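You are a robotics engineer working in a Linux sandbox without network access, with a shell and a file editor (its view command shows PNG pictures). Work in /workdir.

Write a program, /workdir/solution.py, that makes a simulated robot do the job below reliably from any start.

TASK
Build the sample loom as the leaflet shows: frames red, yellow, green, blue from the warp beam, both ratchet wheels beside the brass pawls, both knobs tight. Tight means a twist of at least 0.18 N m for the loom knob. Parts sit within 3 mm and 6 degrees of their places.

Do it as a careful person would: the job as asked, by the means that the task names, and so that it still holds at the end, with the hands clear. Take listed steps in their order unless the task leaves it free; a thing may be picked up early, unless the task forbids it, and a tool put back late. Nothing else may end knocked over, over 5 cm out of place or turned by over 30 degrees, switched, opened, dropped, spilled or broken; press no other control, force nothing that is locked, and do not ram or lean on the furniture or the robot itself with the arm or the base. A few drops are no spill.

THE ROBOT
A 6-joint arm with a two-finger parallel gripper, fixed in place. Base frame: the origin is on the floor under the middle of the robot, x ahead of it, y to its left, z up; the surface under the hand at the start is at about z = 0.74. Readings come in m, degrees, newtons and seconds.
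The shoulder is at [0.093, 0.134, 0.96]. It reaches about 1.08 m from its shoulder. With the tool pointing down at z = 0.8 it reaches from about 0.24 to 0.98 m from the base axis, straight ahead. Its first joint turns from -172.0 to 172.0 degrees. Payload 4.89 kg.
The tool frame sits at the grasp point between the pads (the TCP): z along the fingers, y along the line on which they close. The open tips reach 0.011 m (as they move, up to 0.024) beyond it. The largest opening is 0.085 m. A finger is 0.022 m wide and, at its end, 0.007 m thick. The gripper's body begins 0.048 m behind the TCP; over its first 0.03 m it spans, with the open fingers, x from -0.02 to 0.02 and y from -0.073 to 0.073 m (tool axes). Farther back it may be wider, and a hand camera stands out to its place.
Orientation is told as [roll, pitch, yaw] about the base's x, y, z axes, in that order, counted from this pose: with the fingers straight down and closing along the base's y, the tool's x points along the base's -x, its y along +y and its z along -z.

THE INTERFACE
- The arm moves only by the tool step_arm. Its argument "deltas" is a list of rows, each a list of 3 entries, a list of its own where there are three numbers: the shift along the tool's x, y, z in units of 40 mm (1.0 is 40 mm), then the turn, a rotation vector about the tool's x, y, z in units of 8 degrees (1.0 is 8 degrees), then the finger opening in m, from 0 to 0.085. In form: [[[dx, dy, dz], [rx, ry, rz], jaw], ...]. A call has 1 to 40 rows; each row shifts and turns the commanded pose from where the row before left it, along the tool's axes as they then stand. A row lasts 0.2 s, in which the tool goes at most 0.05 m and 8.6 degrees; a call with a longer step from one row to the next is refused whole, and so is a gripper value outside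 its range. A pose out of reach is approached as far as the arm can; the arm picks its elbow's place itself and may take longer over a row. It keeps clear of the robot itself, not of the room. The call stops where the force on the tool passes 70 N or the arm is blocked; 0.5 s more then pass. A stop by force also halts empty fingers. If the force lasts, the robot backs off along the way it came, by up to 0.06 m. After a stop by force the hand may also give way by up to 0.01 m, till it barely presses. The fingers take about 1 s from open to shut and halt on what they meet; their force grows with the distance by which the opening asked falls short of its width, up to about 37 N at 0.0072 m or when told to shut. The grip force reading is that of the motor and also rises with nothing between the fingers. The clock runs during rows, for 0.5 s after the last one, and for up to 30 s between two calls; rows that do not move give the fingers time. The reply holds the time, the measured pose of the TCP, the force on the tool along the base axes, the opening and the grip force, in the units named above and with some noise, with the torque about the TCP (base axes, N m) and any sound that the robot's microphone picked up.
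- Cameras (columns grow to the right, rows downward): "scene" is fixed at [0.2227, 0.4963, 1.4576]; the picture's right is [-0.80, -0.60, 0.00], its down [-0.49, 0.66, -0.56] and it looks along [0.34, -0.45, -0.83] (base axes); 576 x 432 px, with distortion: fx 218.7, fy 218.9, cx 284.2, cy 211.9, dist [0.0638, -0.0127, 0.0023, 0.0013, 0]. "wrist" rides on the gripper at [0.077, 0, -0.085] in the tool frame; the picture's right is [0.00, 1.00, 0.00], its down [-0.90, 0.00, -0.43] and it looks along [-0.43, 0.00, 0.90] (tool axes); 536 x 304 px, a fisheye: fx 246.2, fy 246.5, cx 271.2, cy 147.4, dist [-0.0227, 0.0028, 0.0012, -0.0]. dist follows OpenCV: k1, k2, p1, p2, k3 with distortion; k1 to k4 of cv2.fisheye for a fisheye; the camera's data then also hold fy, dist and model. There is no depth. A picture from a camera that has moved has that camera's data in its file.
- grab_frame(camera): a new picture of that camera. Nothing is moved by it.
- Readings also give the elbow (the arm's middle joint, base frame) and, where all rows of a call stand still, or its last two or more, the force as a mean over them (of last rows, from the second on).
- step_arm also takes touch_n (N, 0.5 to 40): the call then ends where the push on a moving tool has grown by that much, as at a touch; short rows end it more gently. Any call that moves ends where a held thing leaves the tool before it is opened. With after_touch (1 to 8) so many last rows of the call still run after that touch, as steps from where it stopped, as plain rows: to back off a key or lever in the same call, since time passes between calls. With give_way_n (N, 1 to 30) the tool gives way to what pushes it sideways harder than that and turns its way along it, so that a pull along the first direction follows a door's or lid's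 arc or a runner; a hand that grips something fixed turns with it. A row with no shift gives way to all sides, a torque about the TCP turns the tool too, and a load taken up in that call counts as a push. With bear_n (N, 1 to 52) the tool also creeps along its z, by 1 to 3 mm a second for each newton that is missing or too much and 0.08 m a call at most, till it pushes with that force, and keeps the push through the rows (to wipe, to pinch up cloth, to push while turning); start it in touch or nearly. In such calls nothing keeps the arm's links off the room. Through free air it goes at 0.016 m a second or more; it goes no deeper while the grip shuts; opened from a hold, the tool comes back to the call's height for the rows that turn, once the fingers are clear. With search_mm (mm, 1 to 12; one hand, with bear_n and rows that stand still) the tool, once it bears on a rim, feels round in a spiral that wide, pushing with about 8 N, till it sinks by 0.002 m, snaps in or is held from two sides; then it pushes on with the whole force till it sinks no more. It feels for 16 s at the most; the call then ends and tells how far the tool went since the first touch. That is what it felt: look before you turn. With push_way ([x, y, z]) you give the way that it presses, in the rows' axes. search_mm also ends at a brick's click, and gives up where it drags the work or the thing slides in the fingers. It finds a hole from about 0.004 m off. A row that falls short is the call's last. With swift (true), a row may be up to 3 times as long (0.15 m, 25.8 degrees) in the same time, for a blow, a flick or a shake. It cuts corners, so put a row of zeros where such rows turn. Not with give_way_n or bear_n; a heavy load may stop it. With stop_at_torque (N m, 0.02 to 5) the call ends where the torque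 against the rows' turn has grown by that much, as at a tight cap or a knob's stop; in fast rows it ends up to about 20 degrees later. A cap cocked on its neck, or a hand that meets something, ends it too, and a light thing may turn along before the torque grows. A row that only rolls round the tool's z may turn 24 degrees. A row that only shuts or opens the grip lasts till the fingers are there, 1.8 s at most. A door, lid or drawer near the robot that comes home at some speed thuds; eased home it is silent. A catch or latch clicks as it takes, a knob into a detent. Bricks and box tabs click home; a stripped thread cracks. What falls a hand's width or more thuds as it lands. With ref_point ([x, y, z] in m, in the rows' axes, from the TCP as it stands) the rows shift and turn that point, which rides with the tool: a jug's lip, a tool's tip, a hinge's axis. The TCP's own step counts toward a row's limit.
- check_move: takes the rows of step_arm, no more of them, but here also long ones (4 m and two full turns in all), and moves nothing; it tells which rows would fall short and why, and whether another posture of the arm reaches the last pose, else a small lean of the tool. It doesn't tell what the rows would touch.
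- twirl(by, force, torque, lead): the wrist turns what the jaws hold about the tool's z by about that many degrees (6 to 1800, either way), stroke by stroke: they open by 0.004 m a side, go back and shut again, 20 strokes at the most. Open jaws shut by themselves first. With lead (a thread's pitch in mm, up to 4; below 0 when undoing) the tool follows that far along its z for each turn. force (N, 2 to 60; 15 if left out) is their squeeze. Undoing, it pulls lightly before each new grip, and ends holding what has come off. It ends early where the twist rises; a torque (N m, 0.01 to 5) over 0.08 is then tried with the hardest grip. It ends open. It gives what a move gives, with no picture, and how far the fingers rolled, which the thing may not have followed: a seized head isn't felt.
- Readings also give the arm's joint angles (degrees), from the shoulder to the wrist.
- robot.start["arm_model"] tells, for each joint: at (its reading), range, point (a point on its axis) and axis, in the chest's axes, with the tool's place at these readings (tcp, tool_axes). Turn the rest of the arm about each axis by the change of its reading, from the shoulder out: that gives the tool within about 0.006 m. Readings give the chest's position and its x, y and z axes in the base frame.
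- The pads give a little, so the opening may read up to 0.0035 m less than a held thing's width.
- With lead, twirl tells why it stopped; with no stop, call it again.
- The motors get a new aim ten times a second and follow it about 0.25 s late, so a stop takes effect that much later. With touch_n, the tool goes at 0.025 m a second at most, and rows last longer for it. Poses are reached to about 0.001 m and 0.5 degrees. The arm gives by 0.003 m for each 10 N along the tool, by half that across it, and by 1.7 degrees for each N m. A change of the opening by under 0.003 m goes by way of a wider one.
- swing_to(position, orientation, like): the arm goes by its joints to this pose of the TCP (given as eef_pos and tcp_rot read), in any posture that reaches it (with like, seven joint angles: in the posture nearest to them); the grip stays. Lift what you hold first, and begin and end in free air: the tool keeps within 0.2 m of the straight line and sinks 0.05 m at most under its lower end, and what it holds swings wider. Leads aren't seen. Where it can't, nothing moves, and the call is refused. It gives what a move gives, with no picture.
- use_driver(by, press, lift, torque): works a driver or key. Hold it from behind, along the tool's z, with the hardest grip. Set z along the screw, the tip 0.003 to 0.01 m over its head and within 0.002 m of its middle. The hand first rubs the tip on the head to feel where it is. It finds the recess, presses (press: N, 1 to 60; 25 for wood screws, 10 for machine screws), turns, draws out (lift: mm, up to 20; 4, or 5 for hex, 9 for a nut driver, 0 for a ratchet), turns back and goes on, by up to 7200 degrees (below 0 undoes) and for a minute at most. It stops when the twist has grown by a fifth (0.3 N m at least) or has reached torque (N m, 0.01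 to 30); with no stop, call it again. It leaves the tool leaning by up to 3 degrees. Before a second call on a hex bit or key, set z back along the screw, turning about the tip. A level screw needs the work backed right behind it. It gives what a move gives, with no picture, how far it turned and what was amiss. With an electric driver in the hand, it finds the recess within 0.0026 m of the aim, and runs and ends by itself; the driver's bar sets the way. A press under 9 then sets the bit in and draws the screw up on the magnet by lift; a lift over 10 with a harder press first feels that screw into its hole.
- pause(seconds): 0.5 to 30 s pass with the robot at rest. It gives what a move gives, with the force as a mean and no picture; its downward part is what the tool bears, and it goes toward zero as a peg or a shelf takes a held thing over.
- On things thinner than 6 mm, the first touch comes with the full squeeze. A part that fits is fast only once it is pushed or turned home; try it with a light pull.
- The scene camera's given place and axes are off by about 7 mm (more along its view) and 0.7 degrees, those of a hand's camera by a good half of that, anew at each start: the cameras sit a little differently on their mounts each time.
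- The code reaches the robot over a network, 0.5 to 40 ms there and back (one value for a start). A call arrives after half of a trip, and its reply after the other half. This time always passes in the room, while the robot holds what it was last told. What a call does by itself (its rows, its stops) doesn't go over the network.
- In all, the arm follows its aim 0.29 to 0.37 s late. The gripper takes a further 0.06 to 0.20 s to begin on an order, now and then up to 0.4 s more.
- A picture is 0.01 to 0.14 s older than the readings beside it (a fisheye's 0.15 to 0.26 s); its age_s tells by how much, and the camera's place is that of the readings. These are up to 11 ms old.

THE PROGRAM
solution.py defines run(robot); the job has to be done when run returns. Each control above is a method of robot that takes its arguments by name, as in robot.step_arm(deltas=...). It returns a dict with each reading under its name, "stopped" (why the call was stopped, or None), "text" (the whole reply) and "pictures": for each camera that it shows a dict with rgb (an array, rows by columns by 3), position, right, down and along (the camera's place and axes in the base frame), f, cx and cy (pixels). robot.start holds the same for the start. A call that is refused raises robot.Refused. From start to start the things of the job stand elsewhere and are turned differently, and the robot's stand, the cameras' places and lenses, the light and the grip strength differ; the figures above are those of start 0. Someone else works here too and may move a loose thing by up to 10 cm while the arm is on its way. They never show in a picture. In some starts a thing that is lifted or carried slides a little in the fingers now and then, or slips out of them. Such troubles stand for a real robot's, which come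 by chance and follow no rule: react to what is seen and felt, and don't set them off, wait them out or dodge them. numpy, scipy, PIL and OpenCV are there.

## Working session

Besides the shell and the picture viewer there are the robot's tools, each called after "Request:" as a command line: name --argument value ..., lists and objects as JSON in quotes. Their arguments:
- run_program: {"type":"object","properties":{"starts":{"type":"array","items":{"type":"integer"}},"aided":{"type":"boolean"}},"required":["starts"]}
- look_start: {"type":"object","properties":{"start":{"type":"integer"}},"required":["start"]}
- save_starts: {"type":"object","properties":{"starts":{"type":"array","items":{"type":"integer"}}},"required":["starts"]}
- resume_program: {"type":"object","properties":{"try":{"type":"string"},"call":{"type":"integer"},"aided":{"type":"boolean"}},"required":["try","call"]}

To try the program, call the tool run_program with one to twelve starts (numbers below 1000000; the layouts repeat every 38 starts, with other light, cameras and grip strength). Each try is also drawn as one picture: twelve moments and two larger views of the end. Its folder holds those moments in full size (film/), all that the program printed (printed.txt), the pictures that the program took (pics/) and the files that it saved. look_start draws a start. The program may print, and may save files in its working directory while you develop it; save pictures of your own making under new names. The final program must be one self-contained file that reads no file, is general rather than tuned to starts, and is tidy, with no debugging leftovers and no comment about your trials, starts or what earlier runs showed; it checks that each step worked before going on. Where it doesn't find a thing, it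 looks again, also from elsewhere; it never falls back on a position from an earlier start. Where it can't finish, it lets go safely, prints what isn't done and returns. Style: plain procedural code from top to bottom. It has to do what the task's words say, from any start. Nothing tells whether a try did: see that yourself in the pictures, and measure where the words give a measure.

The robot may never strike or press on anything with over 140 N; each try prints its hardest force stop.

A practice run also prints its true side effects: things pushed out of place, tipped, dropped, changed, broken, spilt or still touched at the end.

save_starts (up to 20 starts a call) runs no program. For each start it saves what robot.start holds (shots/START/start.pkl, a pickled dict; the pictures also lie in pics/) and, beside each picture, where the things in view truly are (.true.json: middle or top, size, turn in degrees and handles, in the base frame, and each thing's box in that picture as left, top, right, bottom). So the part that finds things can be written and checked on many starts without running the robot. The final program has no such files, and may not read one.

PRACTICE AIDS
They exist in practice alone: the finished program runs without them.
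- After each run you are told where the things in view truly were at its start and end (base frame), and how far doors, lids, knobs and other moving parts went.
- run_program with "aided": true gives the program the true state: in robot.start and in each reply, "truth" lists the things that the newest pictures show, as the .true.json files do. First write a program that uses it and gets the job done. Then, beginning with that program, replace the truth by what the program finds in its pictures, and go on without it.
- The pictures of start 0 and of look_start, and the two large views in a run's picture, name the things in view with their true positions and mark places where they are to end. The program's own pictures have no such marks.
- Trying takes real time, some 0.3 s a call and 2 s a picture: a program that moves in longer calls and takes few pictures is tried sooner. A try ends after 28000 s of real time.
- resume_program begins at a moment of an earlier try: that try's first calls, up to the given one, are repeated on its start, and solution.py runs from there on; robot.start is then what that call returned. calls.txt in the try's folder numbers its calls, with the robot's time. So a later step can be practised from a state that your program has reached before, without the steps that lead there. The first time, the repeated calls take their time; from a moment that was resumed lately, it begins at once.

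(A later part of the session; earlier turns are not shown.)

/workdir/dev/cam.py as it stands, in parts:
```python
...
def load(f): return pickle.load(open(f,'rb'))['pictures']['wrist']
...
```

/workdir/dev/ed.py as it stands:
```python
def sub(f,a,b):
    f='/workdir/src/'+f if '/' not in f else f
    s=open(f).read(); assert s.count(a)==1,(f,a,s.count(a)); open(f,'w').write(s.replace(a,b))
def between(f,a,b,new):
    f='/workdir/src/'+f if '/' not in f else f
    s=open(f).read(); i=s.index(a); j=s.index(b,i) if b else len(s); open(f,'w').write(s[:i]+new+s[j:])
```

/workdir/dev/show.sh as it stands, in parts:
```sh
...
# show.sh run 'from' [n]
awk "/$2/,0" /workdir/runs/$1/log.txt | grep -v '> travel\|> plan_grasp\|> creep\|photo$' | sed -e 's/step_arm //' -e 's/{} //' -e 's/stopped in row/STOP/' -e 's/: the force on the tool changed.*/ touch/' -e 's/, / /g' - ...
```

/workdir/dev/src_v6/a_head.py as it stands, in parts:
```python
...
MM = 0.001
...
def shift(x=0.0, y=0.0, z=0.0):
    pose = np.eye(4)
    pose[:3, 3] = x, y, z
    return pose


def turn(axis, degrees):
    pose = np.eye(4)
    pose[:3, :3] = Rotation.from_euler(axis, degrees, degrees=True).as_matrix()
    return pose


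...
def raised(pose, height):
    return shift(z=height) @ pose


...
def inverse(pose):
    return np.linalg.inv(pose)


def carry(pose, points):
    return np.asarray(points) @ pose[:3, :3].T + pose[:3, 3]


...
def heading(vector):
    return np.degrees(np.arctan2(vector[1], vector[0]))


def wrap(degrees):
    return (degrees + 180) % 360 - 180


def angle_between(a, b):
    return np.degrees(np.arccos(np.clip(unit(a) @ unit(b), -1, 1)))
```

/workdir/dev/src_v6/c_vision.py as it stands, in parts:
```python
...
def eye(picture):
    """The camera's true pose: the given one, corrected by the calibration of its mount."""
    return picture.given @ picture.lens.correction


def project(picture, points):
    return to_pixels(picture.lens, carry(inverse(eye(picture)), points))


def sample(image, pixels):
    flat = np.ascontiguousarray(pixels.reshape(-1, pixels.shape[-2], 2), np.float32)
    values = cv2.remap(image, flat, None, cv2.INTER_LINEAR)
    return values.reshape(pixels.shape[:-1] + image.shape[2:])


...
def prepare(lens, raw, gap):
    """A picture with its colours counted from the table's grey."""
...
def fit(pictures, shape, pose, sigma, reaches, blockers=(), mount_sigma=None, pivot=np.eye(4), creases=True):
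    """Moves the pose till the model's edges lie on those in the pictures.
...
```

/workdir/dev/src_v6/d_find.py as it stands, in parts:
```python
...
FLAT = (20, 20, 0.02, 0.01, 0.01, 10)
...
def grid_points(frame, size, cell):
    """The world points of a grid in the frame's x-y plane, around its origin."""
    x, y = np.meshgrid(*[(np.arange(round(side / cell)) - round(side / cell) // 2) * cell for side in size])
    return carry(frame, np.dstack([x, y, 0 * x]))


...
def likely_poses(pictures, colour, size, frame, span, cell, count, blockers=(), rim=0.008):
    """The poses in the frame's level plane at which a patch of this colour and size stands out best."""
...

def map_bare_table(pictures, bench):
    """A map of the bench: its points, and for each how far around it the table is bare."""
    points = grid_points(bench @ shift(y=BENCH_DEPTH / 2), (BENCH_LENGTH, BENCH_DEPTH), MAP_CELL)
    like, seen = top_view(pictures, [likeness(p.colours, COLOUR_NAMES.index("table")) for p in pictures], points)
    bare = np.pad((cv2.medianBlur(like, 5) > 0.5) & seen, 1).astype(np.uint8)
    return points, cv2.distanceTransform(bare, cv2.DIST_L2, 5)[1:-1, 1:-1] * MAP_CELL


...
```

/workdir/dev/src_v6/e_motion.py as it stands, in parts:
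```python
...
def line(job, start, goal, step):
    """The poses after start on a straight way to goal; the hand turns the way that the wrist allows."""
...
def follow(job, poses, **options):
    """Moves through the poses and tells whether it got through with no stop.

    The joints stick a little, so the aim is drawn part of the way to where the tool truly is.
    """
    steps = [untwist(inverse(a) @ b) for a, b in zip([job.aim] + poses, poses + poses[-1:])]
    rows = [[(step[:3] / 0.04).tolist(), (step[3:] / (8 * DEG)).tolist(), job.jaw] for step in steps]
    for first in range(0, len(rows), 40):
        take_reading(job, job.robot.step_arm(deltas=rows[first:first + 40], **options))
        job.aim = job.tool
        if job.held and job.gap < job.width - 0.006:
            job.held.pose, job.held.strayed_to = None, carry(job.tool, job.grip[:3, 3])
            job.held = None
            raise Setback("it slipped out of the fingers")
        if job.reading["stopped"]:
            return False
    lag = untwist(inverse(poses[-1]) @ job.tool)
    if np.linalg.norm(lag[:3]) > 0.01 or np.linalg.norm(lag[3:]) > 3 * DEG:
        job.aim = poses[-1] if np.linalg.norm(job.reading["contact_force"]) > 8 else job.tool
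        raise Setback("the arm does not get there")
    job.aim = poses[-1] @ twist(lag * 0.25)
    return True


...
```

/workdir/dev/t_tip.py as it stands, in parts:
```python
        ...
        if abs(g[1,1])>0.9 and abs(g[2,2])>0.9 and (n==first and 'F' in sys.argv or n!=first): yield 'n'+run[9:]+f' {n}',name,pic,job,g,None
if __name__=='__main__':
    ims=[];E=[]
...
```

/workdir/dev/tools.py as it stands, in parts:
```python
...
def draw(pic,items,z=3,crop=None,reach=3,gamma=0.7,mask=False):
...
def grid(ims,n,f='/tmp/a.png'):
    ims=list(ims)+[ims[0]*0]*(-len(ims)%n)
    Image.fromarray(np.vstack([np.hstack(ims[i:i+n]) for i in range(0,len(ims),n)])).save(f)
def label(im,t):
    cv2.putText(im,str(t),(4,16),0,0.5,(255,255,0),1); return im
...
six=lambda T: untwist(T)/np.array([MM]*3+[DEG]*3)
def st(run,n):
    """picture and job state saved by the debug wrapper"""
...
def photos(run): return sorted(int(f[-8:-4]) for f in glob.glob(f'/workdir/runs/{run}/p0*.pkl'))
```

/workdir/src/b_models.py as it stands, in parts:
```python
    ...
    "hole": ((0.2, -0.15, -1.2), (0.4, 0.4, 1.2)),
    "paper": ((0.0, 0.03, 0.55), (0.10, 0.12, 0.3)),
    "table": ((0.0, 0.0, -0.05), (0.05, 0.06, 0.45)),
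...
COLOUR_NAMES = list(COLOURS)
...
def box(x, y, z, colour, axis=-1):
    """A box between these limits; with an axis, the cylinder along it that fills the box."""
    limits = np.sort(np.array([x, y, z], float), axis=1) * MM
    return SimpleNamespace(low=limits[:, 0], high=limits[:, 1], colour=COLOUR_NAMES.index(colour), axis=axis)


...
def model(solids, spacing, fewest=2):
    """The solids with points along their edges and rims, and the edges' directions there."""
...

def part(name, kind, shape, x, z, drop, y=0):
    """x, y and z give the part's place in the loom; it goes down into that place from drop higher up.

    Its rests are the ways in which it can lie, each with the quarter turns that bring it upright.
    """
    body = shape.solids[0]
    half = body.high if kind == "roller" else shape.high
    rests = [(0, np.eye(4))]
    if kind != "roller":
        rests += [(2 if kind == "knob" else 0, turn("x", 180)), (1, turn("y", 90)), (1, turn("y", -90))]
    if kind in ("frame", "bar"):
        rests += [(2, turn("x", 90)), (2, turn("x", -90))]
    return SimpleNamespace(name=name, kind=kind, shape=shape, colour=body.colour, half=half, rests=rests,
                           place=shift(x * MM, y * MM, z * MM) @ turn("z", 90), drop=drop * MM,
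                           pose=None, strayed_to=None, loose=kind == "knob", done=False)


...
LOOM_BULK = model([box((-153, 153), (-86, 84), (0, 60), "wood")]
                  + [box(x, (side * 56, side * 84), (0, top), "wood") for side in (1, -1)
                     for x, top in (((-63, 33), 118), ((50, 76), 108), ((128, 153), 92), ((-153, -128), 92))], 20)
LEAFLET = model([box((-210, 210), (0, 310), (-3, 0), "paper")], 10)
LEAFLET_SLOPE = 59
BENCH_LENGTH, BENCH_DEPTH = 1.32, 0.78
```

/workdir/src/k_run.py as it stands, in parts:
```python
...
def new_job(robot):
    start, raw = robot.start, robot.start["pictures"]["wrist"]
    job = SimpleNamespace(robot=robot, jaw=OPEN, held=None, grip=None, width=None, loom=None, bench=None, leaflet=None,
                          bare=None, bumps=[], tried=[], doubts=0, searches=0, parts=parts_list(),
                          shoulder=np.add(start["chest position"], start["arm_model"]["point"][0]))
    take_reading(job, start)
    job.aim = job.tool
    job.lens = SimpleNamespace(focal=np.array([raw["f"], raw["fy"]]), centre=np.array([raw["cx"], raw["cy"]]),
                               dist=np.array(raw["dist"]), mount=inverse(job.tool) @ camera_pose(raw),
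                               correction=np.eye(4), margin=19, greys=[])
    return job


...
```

View /workdir/runs/027_start20/film.png

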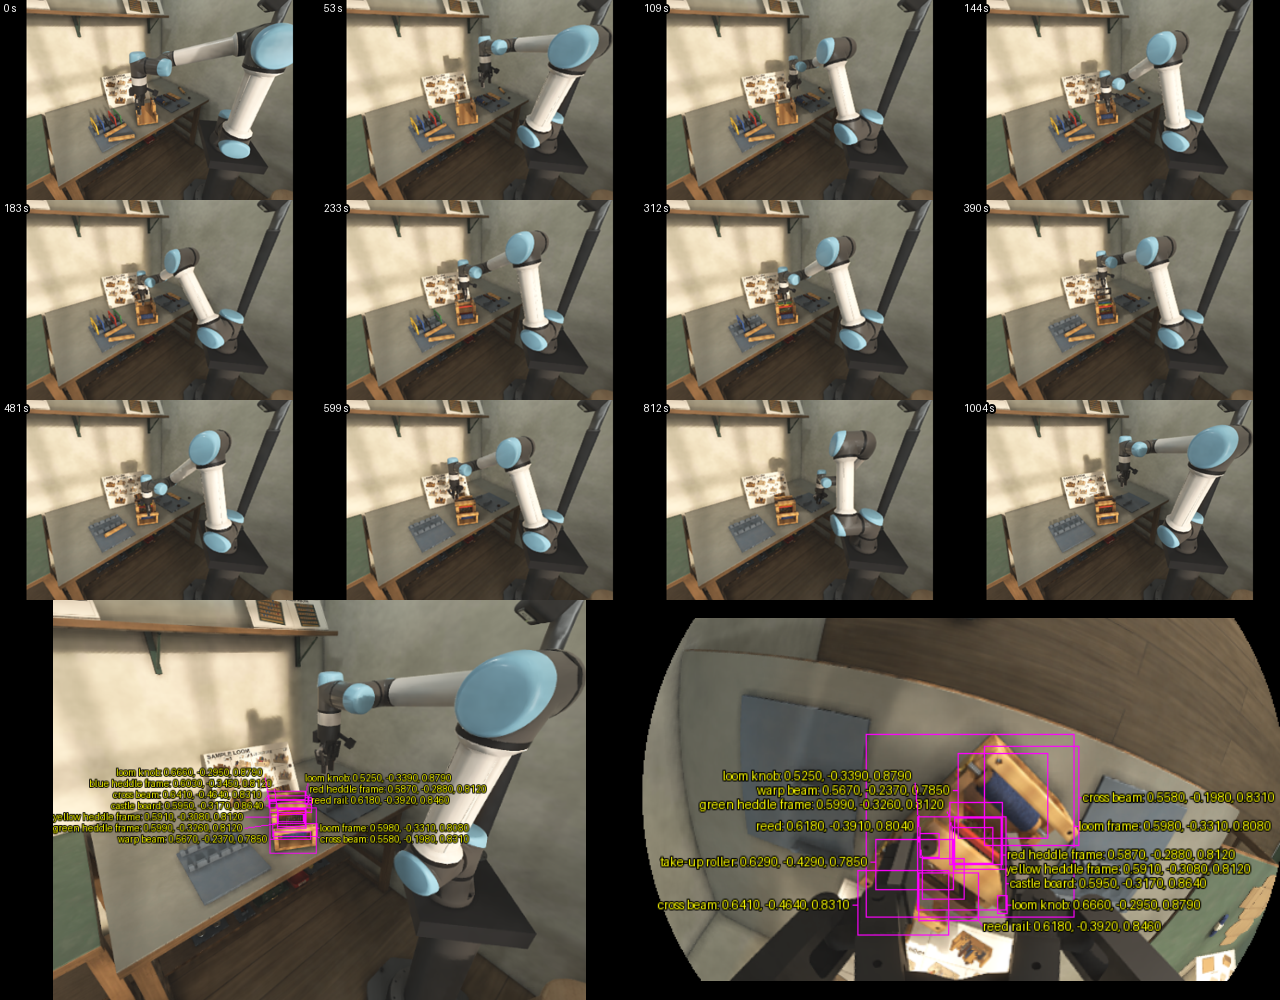

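```bash
cd /workdir; cat > dev/wheels.py <<'E'
exec(open('/workdir/dev/tools.py').read())
import re
ims=[]
for run in sys.argv[1:]:
    L=open(f'/workdir/runs/{run}/log.txt',errors='ignore').read().split('\n')
    n=None;seats=[]
    for l in L:
        m=re.match(r' *#(\d+) photo',l)
        if m:n=int(m[1])
        if l.strip().startswith('seat True') or l.strip().startswith('HOME'): seats.append(n)
    pic,job=st(run,seats[1])
    im=draw(pic,[],z=1)
    for x in (-100,102.6):
        q=project(pic,carry(job.loom,[(x*MM,-0.088,0.045)]))[0]; cv2.circle(im,tuple(q.round().astype(int).tolist()),26,(255,0,255),1)
    ims.append(label(im,run))
grid(ims,2)
E
OMP_NUM_THREADS=1 python3 dev/wheels.py 027_start20 027_start22
```

```text
(no output)
```

View /tmp/a.png

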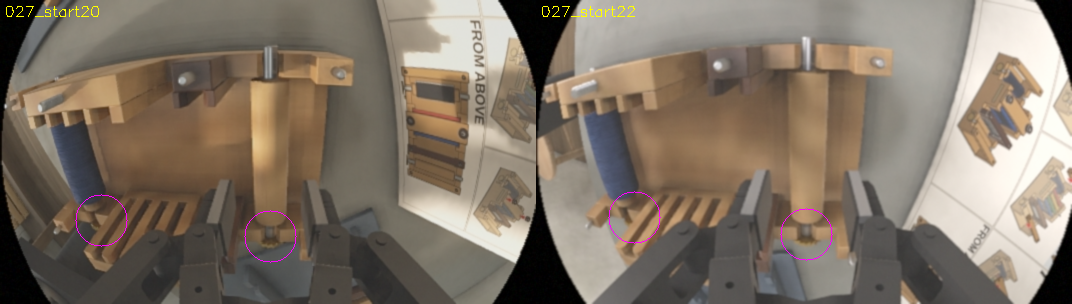

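```bash
cd /workdir; awk '/> locate back cross/,0' runs/027_start25/log.txt | grep -a -v '> travel\|> plan_grasp\|> creep\|settled' | sed -e 's/step_arm //' -e 's/{} //' -e 's/stopped in row/STOP/' -e 's/: the force on the tool changed.*/ touch/' -e 's/, / /g' -e 's/  */ /g' -e 's/ T \[[^]]*\]//' | grep -a 'judge\|grasp\|grip\|!!\|STOP\|> \|tumbled\|photo\|rows 1 ' | cut -c1-130 | head -70; grep -a 'cross beam \[' runs/027_start25/log.txt | head
```

```text
> locate back cross beam
 #327 rows 1 t 649.8 p [ 541.8 -353.4 937.3] r [0.2 -0.8 49.9] F [-0.3 -0.6 0.7] gap 85.0 0.0 
 grasp [ 8. 0. 17.72 0. 0. 180. ] open 42 direct True turns 0
 #329 photo
 #331 photo
 judge 2 q 0.91 [ 739.51 -107.95 757.08] yaw -128.11 tilt 0.0 
 judge 2 q 0.66 [ 738.11 -106.33 763.95] yaw -128.06 tilt 90.0 
 judge 1 q 0.97 [ 739.46 -107.96 757.08] yaw -128.08 tilt 0.1 
 grasp [ 8. 0. 17.72 0. -0. 180. ] open 42 direct True turns 0
> pick_up back cross beam
 > take_hold back cross beam
 #333 photo
 judge 1 q 0.00 [ 739.43 -107.31 757.03] yaw -127.67 tilt 0.3 
 !! Setback take_hold it is no longer where it was
 !! Setback pick_up it is no longer where it was
> locate back cross beam
 #335 rows 1 t 661.5 p [ 733.5 -112.8 855.2] r [0.2 0.1 52.0] F [-0.2 0.5 -0.2] gap 85.1 0.2 
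 grasp [-8. 0. 17.72 0. -0. 0. ] open 42 direct True turns 0
 #337 photo
 #339 photo
 judge 2 q 0.00 [ 741.06 -107.38 756.55] yaw -129.03 tilt 0.2 
 judge 2 q 0.00 [ 738.24 -109.03 759.16] yaw -127.46 tilt 90.0 
 judge 1 q 0.00 [ 738.11 -109.35 759.09] yaw -127.34 tilt 90.0 
 > look_around back cross beam
 #341 photo
 #343 photo
 #345 photo
 tumbled q 0.80 [ 761.3 -166.01 756.42] yaw -128.08 tilt 0.1 
 tumbled q 0.45 [ 760.24 -166.9 758.02] yaw 54.64 tilt 43.3 
 grasp [ 8. 0. 17.72 0. 0. 180. ] open 42 direct True turns 0
 #347 photo
 #349 photo
 judge 2 q 0.77 [ 760.75 -165.52 757.16] yaw -128.05 tilt 0.2 
 judge 2 q 0.61 [ 760.4 -164.71 760.05] yaw -129.02 tilt 86.3 
 judge 1 q 0.82 [ 760.66 -165.39 755.91] yaw -128.04 tilt 0.7 
 grasp [ 8. 0. 17.72 0. 0. 180. ] open 42 direct True turns 0
> pick_up back cross beam
 > take_hold back cross beam
 #351 photo
 judge 1 q 0.84 [ 760.82 -165.46 755.81] yaw -128.11 tilt 1.0 
 #352 rows 12 {'touch_n': 3.5} t 694.8 p [ 756.5 -172. 795. ] r [-0.1 0.1 51.9] F [0.9 0.0 0.7] gap 42.7 0.2 STOP 7 touch
 #353 rows 8 {'touch_n': 3.5} t 696.0 p [ 756.9 -172.7 792.7] r [-0.2 0.0 51.9] F [1.5 -0.1 0.3] gap 42.5 0.9 STOP 4 touch
 #354 rows 7 {'touch_n': 3.5} t 697.3 p [ 755.4 -171.9 790.6] r [0.0 0.1 51.9] F [-0.7 0.2 0.1] gap 42.7 0.1 STOP 3 touch
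 #356 rows 1 t 705.1 p [ 756.5 -171.1 775.2] r [0.0 0.4 52.0] F [0.0 -1.9 0.0] gap 33.7 29.5 
 #357 rows 1 t 707.0 p [ 756.4 -170.7 775. ] r [0.0 0.4 52.0] F [0.0 0.5 -0.4] gap 42.4 0.0 
 !! Setback take_hold the fingers did not shut on it as planned
 !! Setback pick_up the fingers did not shut on it as planned
> locate back cross beam
 #359 rows 1 t 710.2 p [ 757.1 -169.4 824.3] r [0.0 0.4 52.0] F [0.0 0.5 0.3] gap 85.5 0.0 
 grasp [-8. 0. 17.72 -0. -0. -0. ] open 42 direct True turns 0
 #361 photo
 #363 photo
 judge 2 q 0.64 [ 756.39 -162.23 756.16] yaw -128.35 tilt 0.2 
 judge 2 q 0.67 [ 755.89 -161.87 763.38] yaw -128.39 tilt 76.5 
 judge 1 q 0.64 [ 755.89 -161.93 766.32] yaw -128.40 tilt 77.7 
 grasp [ 62.04 0. 18.06 0. -32. 0. ] open 38 direct False turns 2
> pick_up back cross beam
 > take_hold back cross beam
 #366 photo
 judge 1 q 0.62 [ 756.09 -161.62 763.35] yaw -127.67 tilt 76.4 
 #367 rows 12 {'touch_n': 3.5} t 725.7 p [ 729.5 -207.9 795.8] r [-15.6 -31.3 -120.1] F [-0.1 0.7 -0.8] gap 38.3 0.1 STOP 7 touch
 #368 rows 7 {'touch_n': 3.5} t 726.8 p [ 729. -207.8 794.9] r [-15.6 -31.3 -120.1] F [0.7 -0.8 -0.8] gap 38.3 0.6 STOP 3 touch
 !! Setback take_hold a finger met something
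 !! Setback pick_up a finger met something
> locate back cross beam
 #370 rows 1 t 730.0 p [ 753.2 -192.7 836.5] r [-15.9 -31.0 -120.0] F [-0.1 -0.2 -0.6] gap 85.0 0.1 
 grasp [-62.04 -0. 18.06 49.61 -0. 173.03] open 38 direct False turns 2
 #372 photo
 #374 photo
 judge 2 q 0.61 [ 751.81 -164.4 759.27] yaw -128.39 tilt 86.1 
 back cross beam [ 739.96 -108.84  757.51] yaw -128.25 tilt 4.6
 front cross beam [692.09 -71.97 757.38] yaw -128.01 tilt 0.1
```

```bash
cd /workdir; cat > /tmp/v.py <<'E'
exec(open('/workdir/dev/tools.py').read())
run=sys.argv[1]; ims=[]
for n in sys.argv[3:]:
    pic,job=st(run,int(n)); ims.append(label(draw(pic,[],z=1),n))
grid(ims,int(sys.argv[2]))
E
cp /tmp/v.py dev/v.py; OMP_NUM_THREADS=1 python3 dev/v.py 027_start25 2 329 343 347 351 361 374;  awk '/#374 photo/,0' runs/027_start25/log.txt | grep -a -v '> travel\|> plan_grasp\|> creep\|settled' | sed -e 's/step_arm //' -e 's/{} //' -e 's/stopped in row/STOP/' -e 's/: the force on the tool changed.*/ touch/' -e 's/, / /g' -e 's/  */ /g' -e 's/ T \[[^]]*\]//' | grep -a 'judge 1\|grasp\|grip\|!! Setback take\|STOP\|> make\|> rake\|tumbled\|rows 1 ' | grep -v 'gap 8[45]' | cut -c1-130 | head -36
```

```text
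 tumbled q 0.62 [ 755.52 -160.92 755.79] yaw 51.38 tilt 3.7 
 tumbled q 0.50 [ 755.58 -161.97 757.04] yaw -128.38 tilt 109.1 
 tumbled q 0.43 [ 752.39 -163.26 763.88] yaw 51.08 tilt 90.0 
 judge 1 q 0.66 [ 754.11 -157.36 750.99] yaw -129.29 tilt 90.0 
 grasp [-62.04 0. 18.06 49.61 -0. 173.03] open 38 direct False turns 2
 judge 1 q 0.73 [ 742.52 -178.52 765.9 ] yaw -128.45 tilt 90.0 
 !! Setback take_hold it is no longer where it was
 grasp [-87.96 0. 18.06 -49.61 0. 173.03] open 38 direct False turns 2
 judge 1 q 0.82 [ 754.81 -162.32 755.66] yaw -128.26 tilt 1.2 
 grasp [ -0. 0. 17.72 0. -0. 180. ] open 42 direct True turns 0
 judge 1 q 0.83 [ 754.92 -161.77 756.18] yaw -128.51 tilt 0.4 
 #386 rows 12 {'touch_n': 3.5} t 770.4 p [ 755.3 -161. 795.3] r [0.1 0.7 51.6] F [0.1 1.1 0.8] gap 42.6 0.1 STOP 7 touch
 #387 rows 8 {'touch_n': 3.5} t 771.5 p [ 755.5 -161.3 794.9] r [0.1 0.8 51.5] F [0.6 -1.1 0.0] gap 42.6 0.6 STOP 3 touch
 !! Setback take_hold a finger met something
 grasp [ 36. 0. 17.72 0. -0. 180. ] open 42 direct True turns 0
 judge 1 q 0.85 [ 754.66 -161.13 757.68] yaw -128.56 tilt 0.3 
 grasp [ 36. 0. 17.72 0. -0. 180. ] open 42 direct True turns 0
 judge 1 q 0.79 [ 754.49 -161.21 756.89] yaw -128.54 tilt 0.0 
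 #396 rows 12 {'touch_n': 3.5} t 784.6 p [ 733.4 -189.7 790.1] r [-0.1 0.5 51.6] F [-0.4 0.9 -0.7] gap 42.5 0.0 STOP 8 touch
 #397 rows 6 {'touch_n': 3.5} t 786.0 p [ 732.8 -188.9 785.9] r [0.0 0.2 51.5] F [0.1 -0.3 0.7] gap 42.5 0.0 STOP 4 touch
 #399 rows 1 t 793.4 p [ 732.4 -189.7 776.4] r [-0.2 0.1 51.0] F [2.5 -1.6 1.7] gap 33.7 29.9 
 #400 rows 1 t 794.8 p [ 732.1 -189.4 776. ] r [-0.2 0.1 51.0] F [0.9 -0.3 0.5] gap 41.8 0.1 
 !! Setback take_hold the fingers did not shut on it as planned
 grasp [-36. 0. 17.72 0. -0. -0. ] open 42 direct True turns 0
 judge 1 q 0.63 [ 750.27 -158.01 767.75] yaw -129.19 tilt 77.8 
 grasp [-62.04 -0. 18.06 49.61 -0. 173.03] open 38 direct False turns 2
 < plan_grasp cpu 4s
 judge 1 q 0.65 [ 750.17 -157.53 763.35] yaw -129.30 tilt 76.1 
 #410 rows 12 {'touch_n': 3.5} t 820.9 p [ 788.4 -126.8 800.4] r [16.4 -31.0 42.4] F [0.4 -0.7 0.2] gap 38.8 0.0 STOP 5 touch
 #411 rows 10 {'touch_n': 3.5} t 822.3 p [ 789. -124.3 797.7] r [16.4 -31.0 42.4] F [-0.1 0.3 -0.5] gap 38.8 0.0 STOP 4 touch
 #412 rows 8 {'touch_n': 3.5} t 823.5 p [ 789.2 -122.6 795. ] r [16.4 -31.0 42.4] F [0.1 -0.1 -0.5] gap 38.8 0.1 STOP 4 touch
 #413 rows 7 {'touch_n': 3.5} t 824.9 p [ 790.3 -120.9 792.2] r [16.9 -31.3 41.6] F [0.3 0.2 1.0] gap 38.8 0.1 STOP 4 touch
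 #414 rows 6 {'touch_n': 3.5} t 826.2 p [ 790.5 -119.1 790. ] r [16.6 -31.1 41.9] F [-0.1 -0.2 -0.1] gap 38.8 0.1 STOP 4 touch
 #415 rows 5 {'touch_n': 3.5} t 827.4 p [ 790.9 -117.4 787.7] r [16.6 -31.0 42.0] F [-0.4 -0.1 0.0] gap 38.8 0.1 STOP 4 touch
 #416 rows 4 {'touch_n': 3.5} t 828.9 p [ 791.9 -115.2 782.1] r [16.8 -30.7 42.2] F [0.5 -0.4 -0.1] gap 38.8 0.7 STOP 4 touch
 #417 rows 2 {'touch_n': 3.5} t 830.0 p [ 792.9 -113.8 780.8] r [16.7 -30.7 42.3] F [1.2 0.5 -0.4] gap 38.8 0.5 STOP 2 touch
```

View /tmp/a.png

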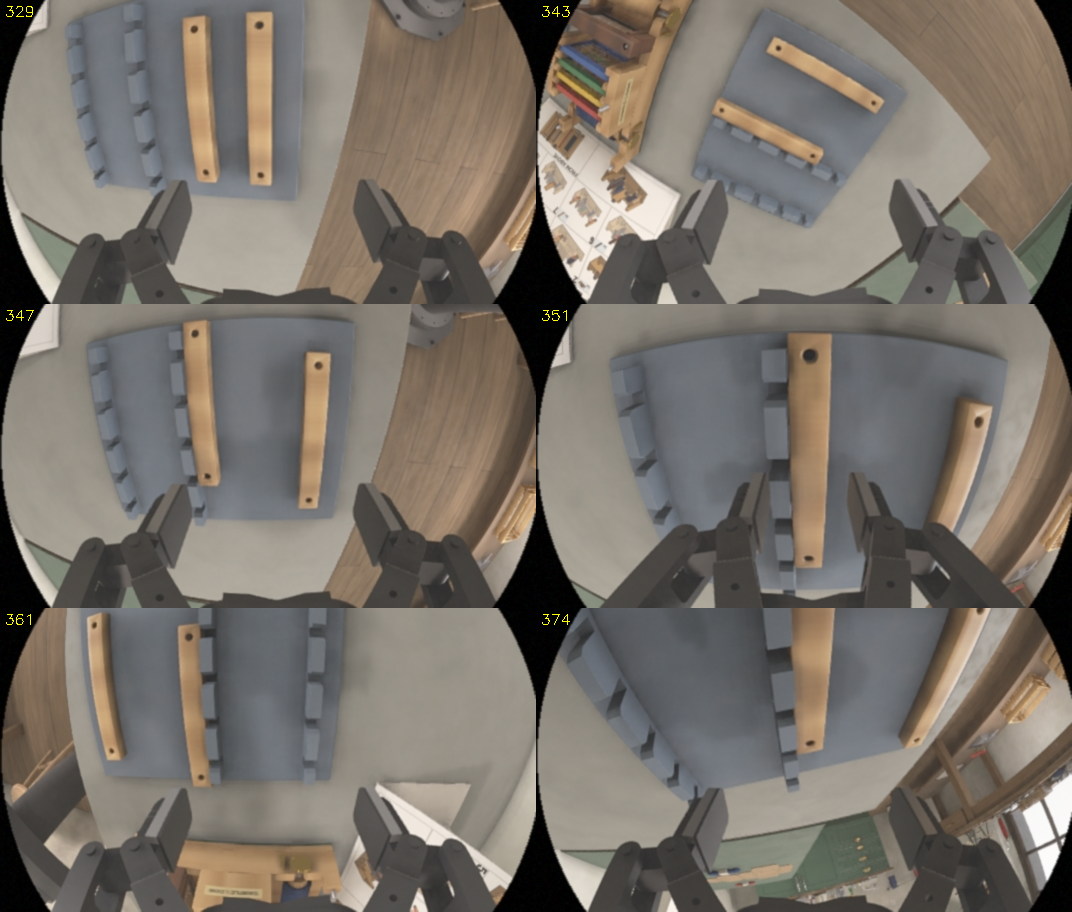

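```bash
cd /workdir; cat > /tmp/b.py <<'E'
exec(open('/workdir/dev/tools.py').read())
seen={}
for run in ('023_start39','023_start41','023_start47','023_start48','023_start11','023_start55'):
    for n in photos(run)[8:14]+photos(run)[-40::4]:
        d=pickle.load(open(f'/workdir/runs/{run}/p{n:04d}.pkl','rb'))
        for t in d['truth'] or []:
            if 'board' in t['name'] and 'castle' not in t['name']: seen.setdefault((run,t['name']),(n,t))
for k,v in seen.items(): print(k,v)
E
OMP_NUM_THREADS=1 python3 /tmp/b.py; ls shots | head -30 | tr '\n' ' '; grep -a -c . runs/027_start25/log.txt; grep -a -B3 -A3 '> rake_clear' runs/027_start25/log.txt | cut -c1-150 | head -12;  grep -a 'judge 1' runs/027_start25/log.txt | tail -3
```

```text
('023_start39', 'beam board') (18, {'name': 'beam board', 'centre': [0.329, -0.654, 0.76], 'size': [0.26, 0.3, 0.04], 'yaw': -135.0, 'tilt': 0, 'foot_top_z': [0.74, 0.78]})
('023_start39', 'shaft board') (225, {'name': 'shaft board', 'centre': [0.794, -0.214, 0.756], 'size': [0.24, 0.3, 0.033], 'yaw': -135.0, 'tilt': 0, 'foot_top_z': [0.74, 0.773]})
('023_start41', 'beam board') (18, {'name': 'beam board', 'centre': [0.347, -0.508, 0.76], 'size': [0.26, 0.3, 0.04], 'yaw': -138.0, 'tilt': 0, 'foot_top_z': [0.74, 0.78]})
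('023_start41', 'shaft board') (236, {'name': 'shaft board', 'centre': [0.781, -0.06, 0.756], 'size': [0.24, 0.3, 0.033], 'yaw': -135.0, 'tilt': 0, 'foot_top_z': [0.74, 0.773]})
('023_start47', 'beam board') (18, {'name': 'beam board', 'centre': [0.293, -0.548, 0.76], 'size': [0.26, 0.3, 0.04], 'yaw': -135.0, 'tilt': 0, 'foot_top_z': [0.74, 0.78]})
('023_start47', 'shaft board') (282, {'name': 'shaft board', 'centre': [0.722, -0.095, 0.756], 'size': [0.24, 0.3, 0.033], 'yaw': -130.0, 'tilt': 0, 'foot_top_z': [0.74, 0.773]})
('023_start48', 'beam board') (18, {'name': 'beam board', 'centre': [0.336, -0.664, 0.76], 'size': [0.26, 0.3, 0.04], 'yaw': -137.0, 'tilt': 0, 'foot_top_z': [0.74, 0.78]})
('023_start48', 'shaft board') (239, {'name': 'shaft board', 'centre': [0.777, -0.188, 0.756], 'size': [0.24, 0.3, 0.033], 'yaw': -141.0, 'tilt': 0, 'foot_top_z': [0.74, 0.773]})
('023_start11', 'beam board') (18, {'name': 'beam board', 'centre': [0.254, -0.726, 0.76], 'size': [0.26, 0.3, 0.04], 'yaw': -132.0, 'tilt': 0, 'foot_top_z': [0.74, 0.78]})
('023_start11', 'shaft board') (227, {'name': 'shaft board', 'centre': [0.694, -0.255, 0.756], 'size': [0.24, 0.3, 0.033], 'yaw': -133.0, 'tilt': 0, 'foot_top_z': [0.74, 0.773]})
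('023_start55', 'beam board') (18, {'name': 'beam board', 'centre': [0.293, -0.508, 0.76], 'size': [0.26, 0.3, 0.04], 'yaw': -135.0, 'tilt': 0, 'foot_top_z': [0.74, 0.78]})
('023_start55', 'shaft board') (338, {'name': 'shaft board', 'centre': [0.738, -0.013, 0.756], 'size': [0.24, 0.3, 0.033], 'yaw': -137.0, 'tilt': 0, 'foot_top_z': [0.74, 0.773]})
0 1 10 11 12 13 14 15 16 17 18 19 2 3 38 39 4 40 41 42 43 44 45 46 47 48 49 5 50 51 1065
  grasp None
  < plan_grasp cpu 17s
 < in_the_way cpu 17s
 > rake_clear back cross beam
  !! Setback rake_clear there is no room to take it
 !! Setback make_room there is no room to take it
> locate back cross beam
--
  grasp None
  < plan_grasp cpu 18s
 < in_the_way cpu 18s
 > rake_clear back cross beam
 judge 1 q 0.84 [677.82 -58.61 755.45] yaw 52.05 tilt 1.0 
 judge 1 q 0.83 [678.54 -58.28 755.95] yaw 51.62 tilt 1.1 
 judge 1 q 0.84 [678.61 -58.71 755.57] yaw 51.66 tilt 1.2 
```

```bash
cd /workdir; cat > /tmp/b.py <<'E'
exec(open('/workdir/dev/tools.py').read())
def topv(run,n,T,z,size=(0.3,0.33)):
    pic,job=st(run,n); pts=grid_points(T@shift(z=z*MM),size,0.0006)
    im=sample(pic.rgb,project(pic,pts)); im=(255*(np.clip(im/np.percentile(im,97),0,1))**0.8).astype(np.uint8)
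    h,w=im.shape[:2]
    for k in range(-140,141,20):
        x=int(w//2+k/0.6); cv2.line(im,(x,0),(x,8),(255,255,0),1); cv2.putText(im,str(k),(x-10,20),0,0.3,(255,255,0),1)
        y=int(h//2+k/0.6); cv2.line(im,(0,y),(8,y),(255,255,0),1); cv2.putText(im,str(k),(9,y+3),0,0.3,(255,255,0),1)
    return im
def best(run,T,lo,k=1):
    c=[]
    for n in photos(run):
        if n<lo: continue
        d=pickle.load(open(f'/workdir/runs/{run}/p{n:04d}.pkl','rb')); e=np.array(d['raw']['position']); a=np.array(d['raw']['along'])
        ang=angle_between(T[:3,3]-e,a)
        if ang<28 and d['gap']>0.08: c.append((np.linalg.norm(e[:2]-T[:2,3]),n))
    return [n for _,n in sorted(c)[:k]]
S=shift(0.794,-0.214,0.74)@turn('z',-135); B=shift(0.329,-0.654,0.74)@turn('z',-135)
a=best('023_start39',S,225,3); b=best('023_start39',B,260,3); print(a,b)
grid([topv('023_start39',a[0],S,33),topv('023_start39',b[0],B,40)],2)
E
OMP_NUM_THREADS=1 python3 /tmp/b.py
```

```text
[252, 228, 254] [332, 334]
```

View /tmp/a.png

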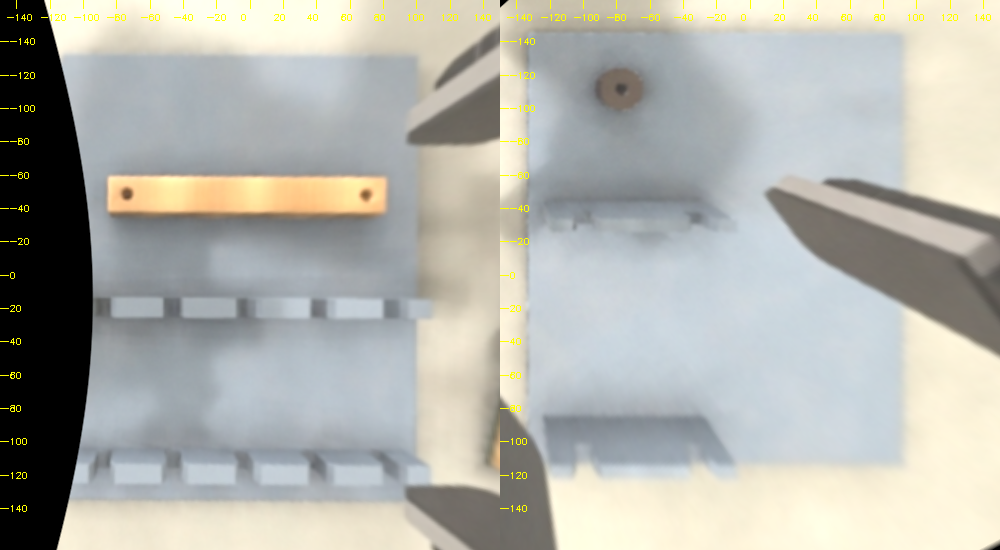

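```bash
cd /workdir; python3 - <<'E'
exec(open('/workdir/dev/ed.py').read())
sub('b_models.py','''    "paper": (''','''    "board": ((-0.10, 0.16, -0.25), (0.06, 0.08, 0.5)),
    "paper": (''')
sub('b_models.py','''def part(name,''','''def board_model(half, rows, slots, ends, top):
    """A plate with two slotted walls, in which parts are laid out."""
    limits = [ends[0]] + [slot + side * 5.5 for slot in slots for side in (-1, 1)] + [ends[1]]
    return model([box((-half, half), (-150, 150), (0, 9), "board")]
                 + [box(limits[i:i + 2], row, (9, top), "board") for row in rows for i in range(0, len(limits), 2)], 8)


def part(name,''')
sub('b_models.py','''LEAFLET = model(''','''BOARDS = [board_model(120, ((14, 26), (114, 126)), (-88, -44, 0, 44, 88), (-109, 109), 33),
          board_model(130, ((-34, -26), (114, 122)), (-100, -30), (-122, -8), 40)]
LEAFLET = model(''')
E
cat > /tmp/b.py <<'E'
exec(open('/workdir/dev/tools.py').read())
S=shift(0.794,-0.214,0.74)@turn('z',-135); B=shift(0.329,-0.654,0.74)@turn('z',-135)
ims=[]
for T,sh,ns in ((S,BOARDS[0],(252,254)),(B,BOARDS[1],(332,334))):
    pics=[st('023_start39',n)[0] for n in ns]
    P,q=fit(pics,sh,T,FLAT,(6,4,2)); print(six(inverse(T)@P),q)
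    for p in pics:
        ims.append(draw(p,[(sh,P)],z=2,crop=(560,420),gamma=0.6))
        pts=carry(P,[(x,y,0.009) for x in (0.03,0.06,0.09) for y in (-0.1,-0.07,0.06)]); print(np.median(sample(p.colours,project(p,pts)),axis=0))
grid(ims,2)
E
OMP_NUM_THREADS=1 python3 /tmp/b.py
```

```text
[-1.39 -0.52 -0.   -0.   -0.    0.37] 0.6695118008904464
[-0.08  0.15 -0.32]
[-0.08  0.14 -0.28]
[-0.11 -0.07  0.   -0.    0.   -0.09] 0.7013960437592945
[-0.11  0.16 -0.2 ]
[-0.1   0.15 -0.23]
```

View /tmp/a.png

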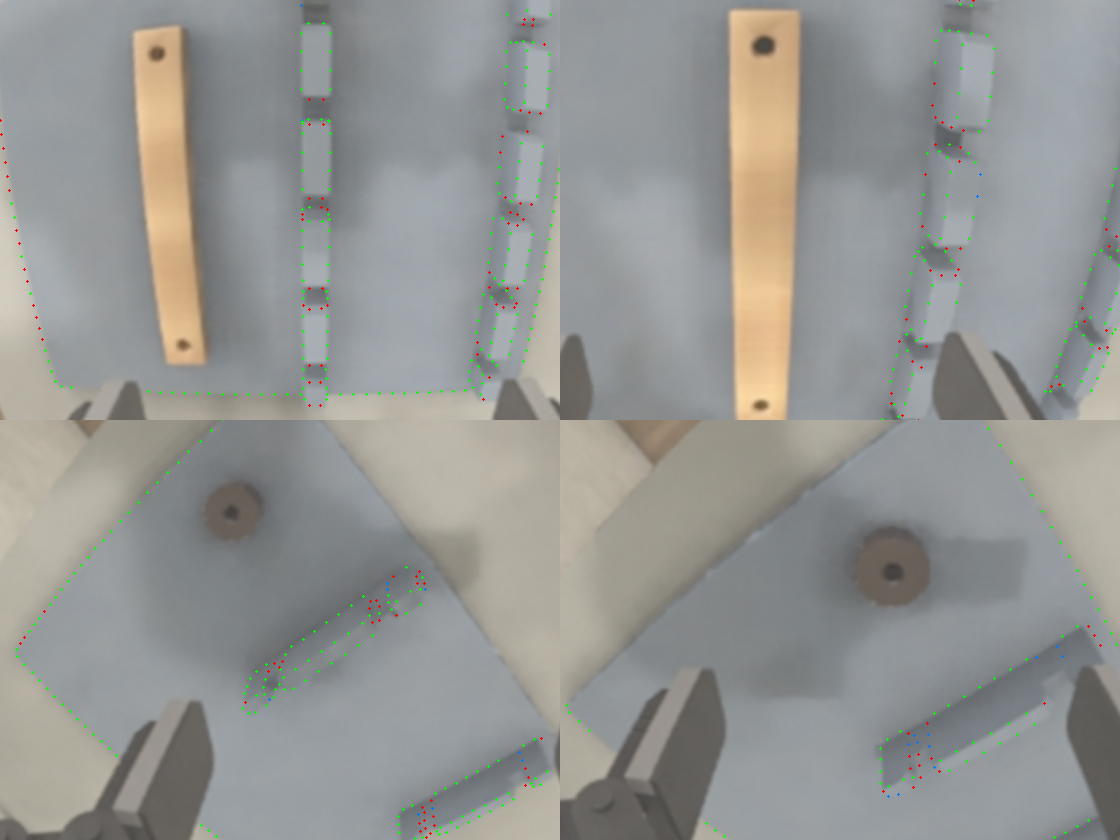

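```bash
cd /workdir; python3 - <<'E'
exec(open('/workdir/dev/ed.py').read())
between('b_models.py','def board_model','def part(name,','''def board_model(half, rows, ends, top):
    """A plate on which parts are laid out, with two slotted walls."""
    return model([box((-half, half), (-150, 150), (0, 9), "board")] + [box(ends, row, (9, top), "board") for row in rows], 8)


''')
between('b_models.py','BOARDS = [','LEAFLET = model(','''BOARDS = [board_model(120, ((14, 26), (114, 126)), (-109, 109), 33),
          board_model(130, ((-34, -26), (114, 122)), (-122, -8), 40)]
''')
sub('d_find.py','def map_bare_table','''def find_boards(pictures, bench, blockers):
    """The shapes and poses of the boards on which the parts are laid out."""
    boards = []
    for spot in likely_poses(pictures, COLOUR_NAMES.index("board"), (0.25, 0.3), bench @ shift(0, BENCH_DEPTH / 2, 0.009),
                             (BENCH_LENGTH, BENCH_DEPTH), 0.006, 2, blockers, rim=0.02):
        near = sorted(pictures, key=lambda picture: np.linalg.norm((eye(picture) - spot)[:3, 3]))[:4]
        fits = [(shape, *fit(near, shape, raised(spot, -0.009) @ turn("z", spin), FLAT, (14, 8, 5, 3, 2), blockers))
                for shape in BOARDS for spin in range(0, 360, 90)]
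        shape, pose, quality = max(fits, key=lambda result: result[2])
        boards += [(shape, pose)] * (quality > 0.3)
        print(np.round(sorted(f[2] for f in fits)[::-1][:4], 2), end=' ')
    return boards


def map_bare_table''')
E
cat > dev/t_boards.py <<'E'
exec(open('/workdir/dev/tools.py').read())
import re
def survey_pics(run):
    L=open(f'/workdir/runs/{run}/log.txt',errors='ignore').read()
    a=L[L.rindex('> survey\n',0,L.index('> locate')):L.index('> locate')]; ns=[int(n) for n in re.findall(r'#(\d+) photo',a)]
    nxt=[n for n in photos(run) if n>ns[-1]][0]; _,job=st(run,nxt); pics=[]
    for n in ns:
        d=pickle.load(open(f'/workdir/runs/{run}/p{n:04d}.pkl','rb')); pics.append(prepare(job.lens,d['raw'],d['gap']))
    return pics,job
if __name__=='__main__':
  for run in sys.argv[1:]:
    try: pics,job=survey_pics(run)
    except Exception as e: print(run,'skip'); continue
    t=time.time(); print(run,end=' '); B=find_boards(pics,job.bench,[(LOOM_BULK,job.loom)])
    print([(BOARDS.index(s) if False else int(s is BOARDS[1]),(carry(inverse(job.bench),p[:3,3])[:2]*1000).round().tolist(),round(wrap(heading(p[:3,0])-heading(job.bench[:3,0])))) for s,p in B],f'{time.time()-t:.0f}s')
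E
export OMP_NUM_THREADS=1; (python3 dev/t_boards.py $(ls runs | grep '^027') > /tmp/o1 &  python3 dev/t_boards.py $(ls runs | grep '^023') > /tmp/o2; wait); cat /tmp/o1 /tmp/o2
```

```text
027_start20 [0.46 0.28 0.25 0.22] [0.43 0.35 0.28 0.27] [(1, [317.0, 223.0], 0), (0, [-317.0, 201.0], 0)] 7s
027_start21 [0.69 0.51 0.46 0.37] [0.5  0.4  0.31 0.28] [(1, [315.0, 205.0], 2), (0, [-315.0, 183.0], -3)] 5s
027_start22 [0.61 0.45 0.42 0.34] [0.38 0.34 0.29 0.29] [(1, [308.0, 219.0], 18), (0, [-302.0, 199.0], -1)] 5s
027_start23 [0.53 0.44 0.39 0.28] [0.39 0.36 0.28 0.27] [(1, [324.0, 199.0], 0), (0, [-315.0, 179.0], 4)] 6s
027_start24 [0.51 0.35 0.32 0.28] [0.41 0.4  0.26 0.24] [(1, [305.0, 195.0], 1), (0, [-316.0, 200.0], -180)] 6s
027_start25 [0.4  0.27 0.22 0.19] [0.42 0.34 0.33 0.32] [(1, [322.0, 199.0], 0), (0, [-310.0, 204.0], 7)] 6s
027_start26 [0.5  0.33 0.32 0.26] [0.39 0.38 0.27 0.26] [(1, [303.0, 218.0], 8), (0, [-320.0, 213.0], -3)] 6s
027_start27 [0.57 0.42 0.41 0.36] [0.44 0.36 0.3  0.3 ] [(1, [325.0, 200.0], 0), (0, [-307.0, 200.0], 0)] 6s
027_start28 [0.55 0.42 0.4  0.31] [0.37 0.35 0.31 0.3 ] [(1, [330.0, 202.0], 2), (0, [-306.0, 184.0], 3)] 6s
023_start11 [0.55 0.36 0.35 0.28] [0.36 0.34 0.23 0.23] [(1, [328.0, 198.0], 3), (0, [-316.0, 177.0], 2)] 6s
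023_start39 [0.59 0.45 0.43 0.31] [0.41 0.35 0.31 0.31] [(1, [326.0, 202.0], 0), (0, [-314.0, 218.0], 0)] 6s
023_start41 [0.53 0.37 0.36 0.24] [0.4  0.37 0.26 0.25] [(1, [308.0, 211.0], -3), (0, [-315.0, 199.0], 0)] 6s
023_start43 [0.57 0.39 0.38 0.3 ] [0.4  0.35 0.26 0.26] [(1, [328.0, 199.0], 2), (0, [-314.0, 200.0], 0)] 7s
023_start47 [0.47 0.35 0.35 0.3 ] [0.39 0.37 0.31 0.3 ] [(1, [325.0, 197.0], 0), (0, [-298.0, 182.0], 5)] 6s
023_start48 [0.53 0.4  0.35 0.28] [0.38 0.31 0.28 0.26] [(1, [326.0, 210.0], -2), (0, [-319.0, 188.0], -6)] 6s
023_start49 [0.54 0.39 0.38 0.29] [0.38 0.35 0.25 0.25] [(1, [325.0, 198.0], 2), (0, [-317.0, 177.0], 2)] 5s
023_start54 skip
023_start55 [0.61 0.43 0.36 0.3 ] [0.37 0.36 0.26 0.24] [(1, [346.0, 220.0], -1), (0, [-318.0, 184.0], -2)] 5s
023_start57 [0.54 0.37 0.34 0.27] [0.42 0.34 0.31 0.3 ] [(1, [331.0, 205.0], 1), (0, [-315.0, 200.0], 0)] 6s
```

```bash
cd /workdir; python3 - <<'E'
exec(open('/workdir/dev/ed.py').read())
between('b_models.py','def board_model','def part(name,','''def board_model(half, rows, ends, top):
    """A plate on which parts are laid out, with two slotted walls."""
    walls = [box(ends, row, (9, top), "board") for row in rows]
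    board = model([box((-half, half), (-150, 150), (0, 9), "board")] + walls, 8)
    board.walls = model(walls, 20)
    return board


''')
sub('d_find.py','''        shape, pose, quality = max(fits, key=lambda result: result[2])
        boards += [(shape, pose)] * (quality > 0.3)
        print(np.round(sorted(f[2] for f in fits)[::-1][:4], 2), end=' ')
''','''        shape, pose, quality = max(fits, key=lambda result: result[2] + 0.02 * result[1][:3, 0] @ bench[:3, 0])
        boards += [(shape, pose)] * (quality > 0.3)
        print(np.round(sorted(f[2] for f in fits)[::-1][:4], 2), end=' ')
''')
sub('dev/t_boards.py'.replace('dev/','/workdir/dev/'),"[(LOOM_BULK,job.loom)])","[(LOOM_BULK,job.loom)]+[(p.shape,p.pose) for p in job.parts if p.pose is not None])")
E
export OMP_NUM_THREADS=1; (python3 dev/t_boards.py $(ls runs | grep '^027') > /tmp/o1 &  python3 dev/t_boards.py $(ls runs | grep '^02[15]' | head -9) > /tmp/o2; wait); cat /tmp/o1 /tmp/o2 | cut -c1-130
```

```text
027_start20 [0.52 0.32 0.31 0.28] [0.61 0.46 0.42 0.41] [(1, [317.0, 223.0], 0), (0, [-317.0, 201.0], 0)] 10s
027_start21 [0.74 0.54 0.52 0.43] [0.66 0.45 0.38 0.35] [(1, [315.0, 205.0], 2), (0, [-315.0, 183.0], -3)] 9s
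027_start22 [0.65 0.47 0.46 0.4 ] [0.54 0.38 0.37 0.35] [(1, [308.0, 219.0], 18), (0, [-302.0, 199.0], -1)] 9s
027_start23 [0.62 0.46 0.45 0.36] [0.57 0.41 0.39 0.37] [(1, [324.0, 199.0], 0), (0, [-315.0, 179.0], 4)] 9s
027_start24 [0.62 0.43 0.41 0.34] [0.56 0.45 0.39 0.38] [(1, [305.0, 195.0], 1), (0, [-316.0, 201.0], 0)] 9s
027_start25 [0.55 0.35 0.34 0.28] [0.59 0.43 0.39 0.37] [(1, [322.0, 199.0], 0), (0, [-310.0, 204.0], 7)] 9s
027_start26 [0.63 0.41 0.41 0.33] [0.58 0.44 0.4  0.39] [(1, [304.0, 218.0], 8), (0, [-320.0, 213.0], -3)] 9s
027_start27 [0.65 0.51 0.46 0.38] [0.61 0.4  0.34 0.33] [(1, [325.0, 200.0], 0), (0, [-308.0, 200.0], 0)] 9s
027_start28 [0.61 0.46 0.46 0.37] [0.5  0.39 0.37 0.35] [(1, [330.0, 202.0], 2), (0, [-306.0, 184.0], 3)] 8s
021_start1 [0.57 0.43 0.35 0.31] [0.61 0.41 0.39 0.35] [(1, [320.0, 198.0], 0), (0, [-318.0, 216.0], 0)] 11s
021_start11 skip
021_start12 [0.56 0.36 0.34 0.3 ] [0.51 0.37 0.35 0.35] [(1, [316.0, 190.0], 0), (0, [-317.0, 182.0], 1)] 10s
021_start13 [0.7  0.56 0.46 0.45] [0.65 0.42 0.41 0.39] [(1, [326.0, 214.0], -1), (0, [-320.0, 172.0], 1)] 9s
021_start14 [0.62 0.4  0.33 0.32] [0.57 0.34 0.33 0.32] [(1, [313.0, 226.0], 2), (0, [-313.0, 214.0], 4)] 9s
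021_start15 [0.68 0.44 0.38 0.36] [0.6  0.39 0.34 0.33] [(1, [319.0, 214.0], -2), (0, [-313.0, 213.0], -1)] 9s
021_start16 [0.74 0.42 0.39 0.3 ] [0.64 0.42 0.38 0.37] [(1, [331.0, 177.0], 3), (0, [-315.0, 178.0], -3)] 9s
021_start18 [0.72 0.49 0.42 0.38] [0.56 0.36 0.32 0.3 ] [(1, [322.0, 201.0], 0), (0, [-314.0, 209.0], -2)] 9s
021_start3 [0.61 0.37 0.34 0.32] [0.63 0.43 0.4  0.4 ] [(1, [309.0, 212.0], -3), (0, [-315.0, 200.0], 0)] 9s
```

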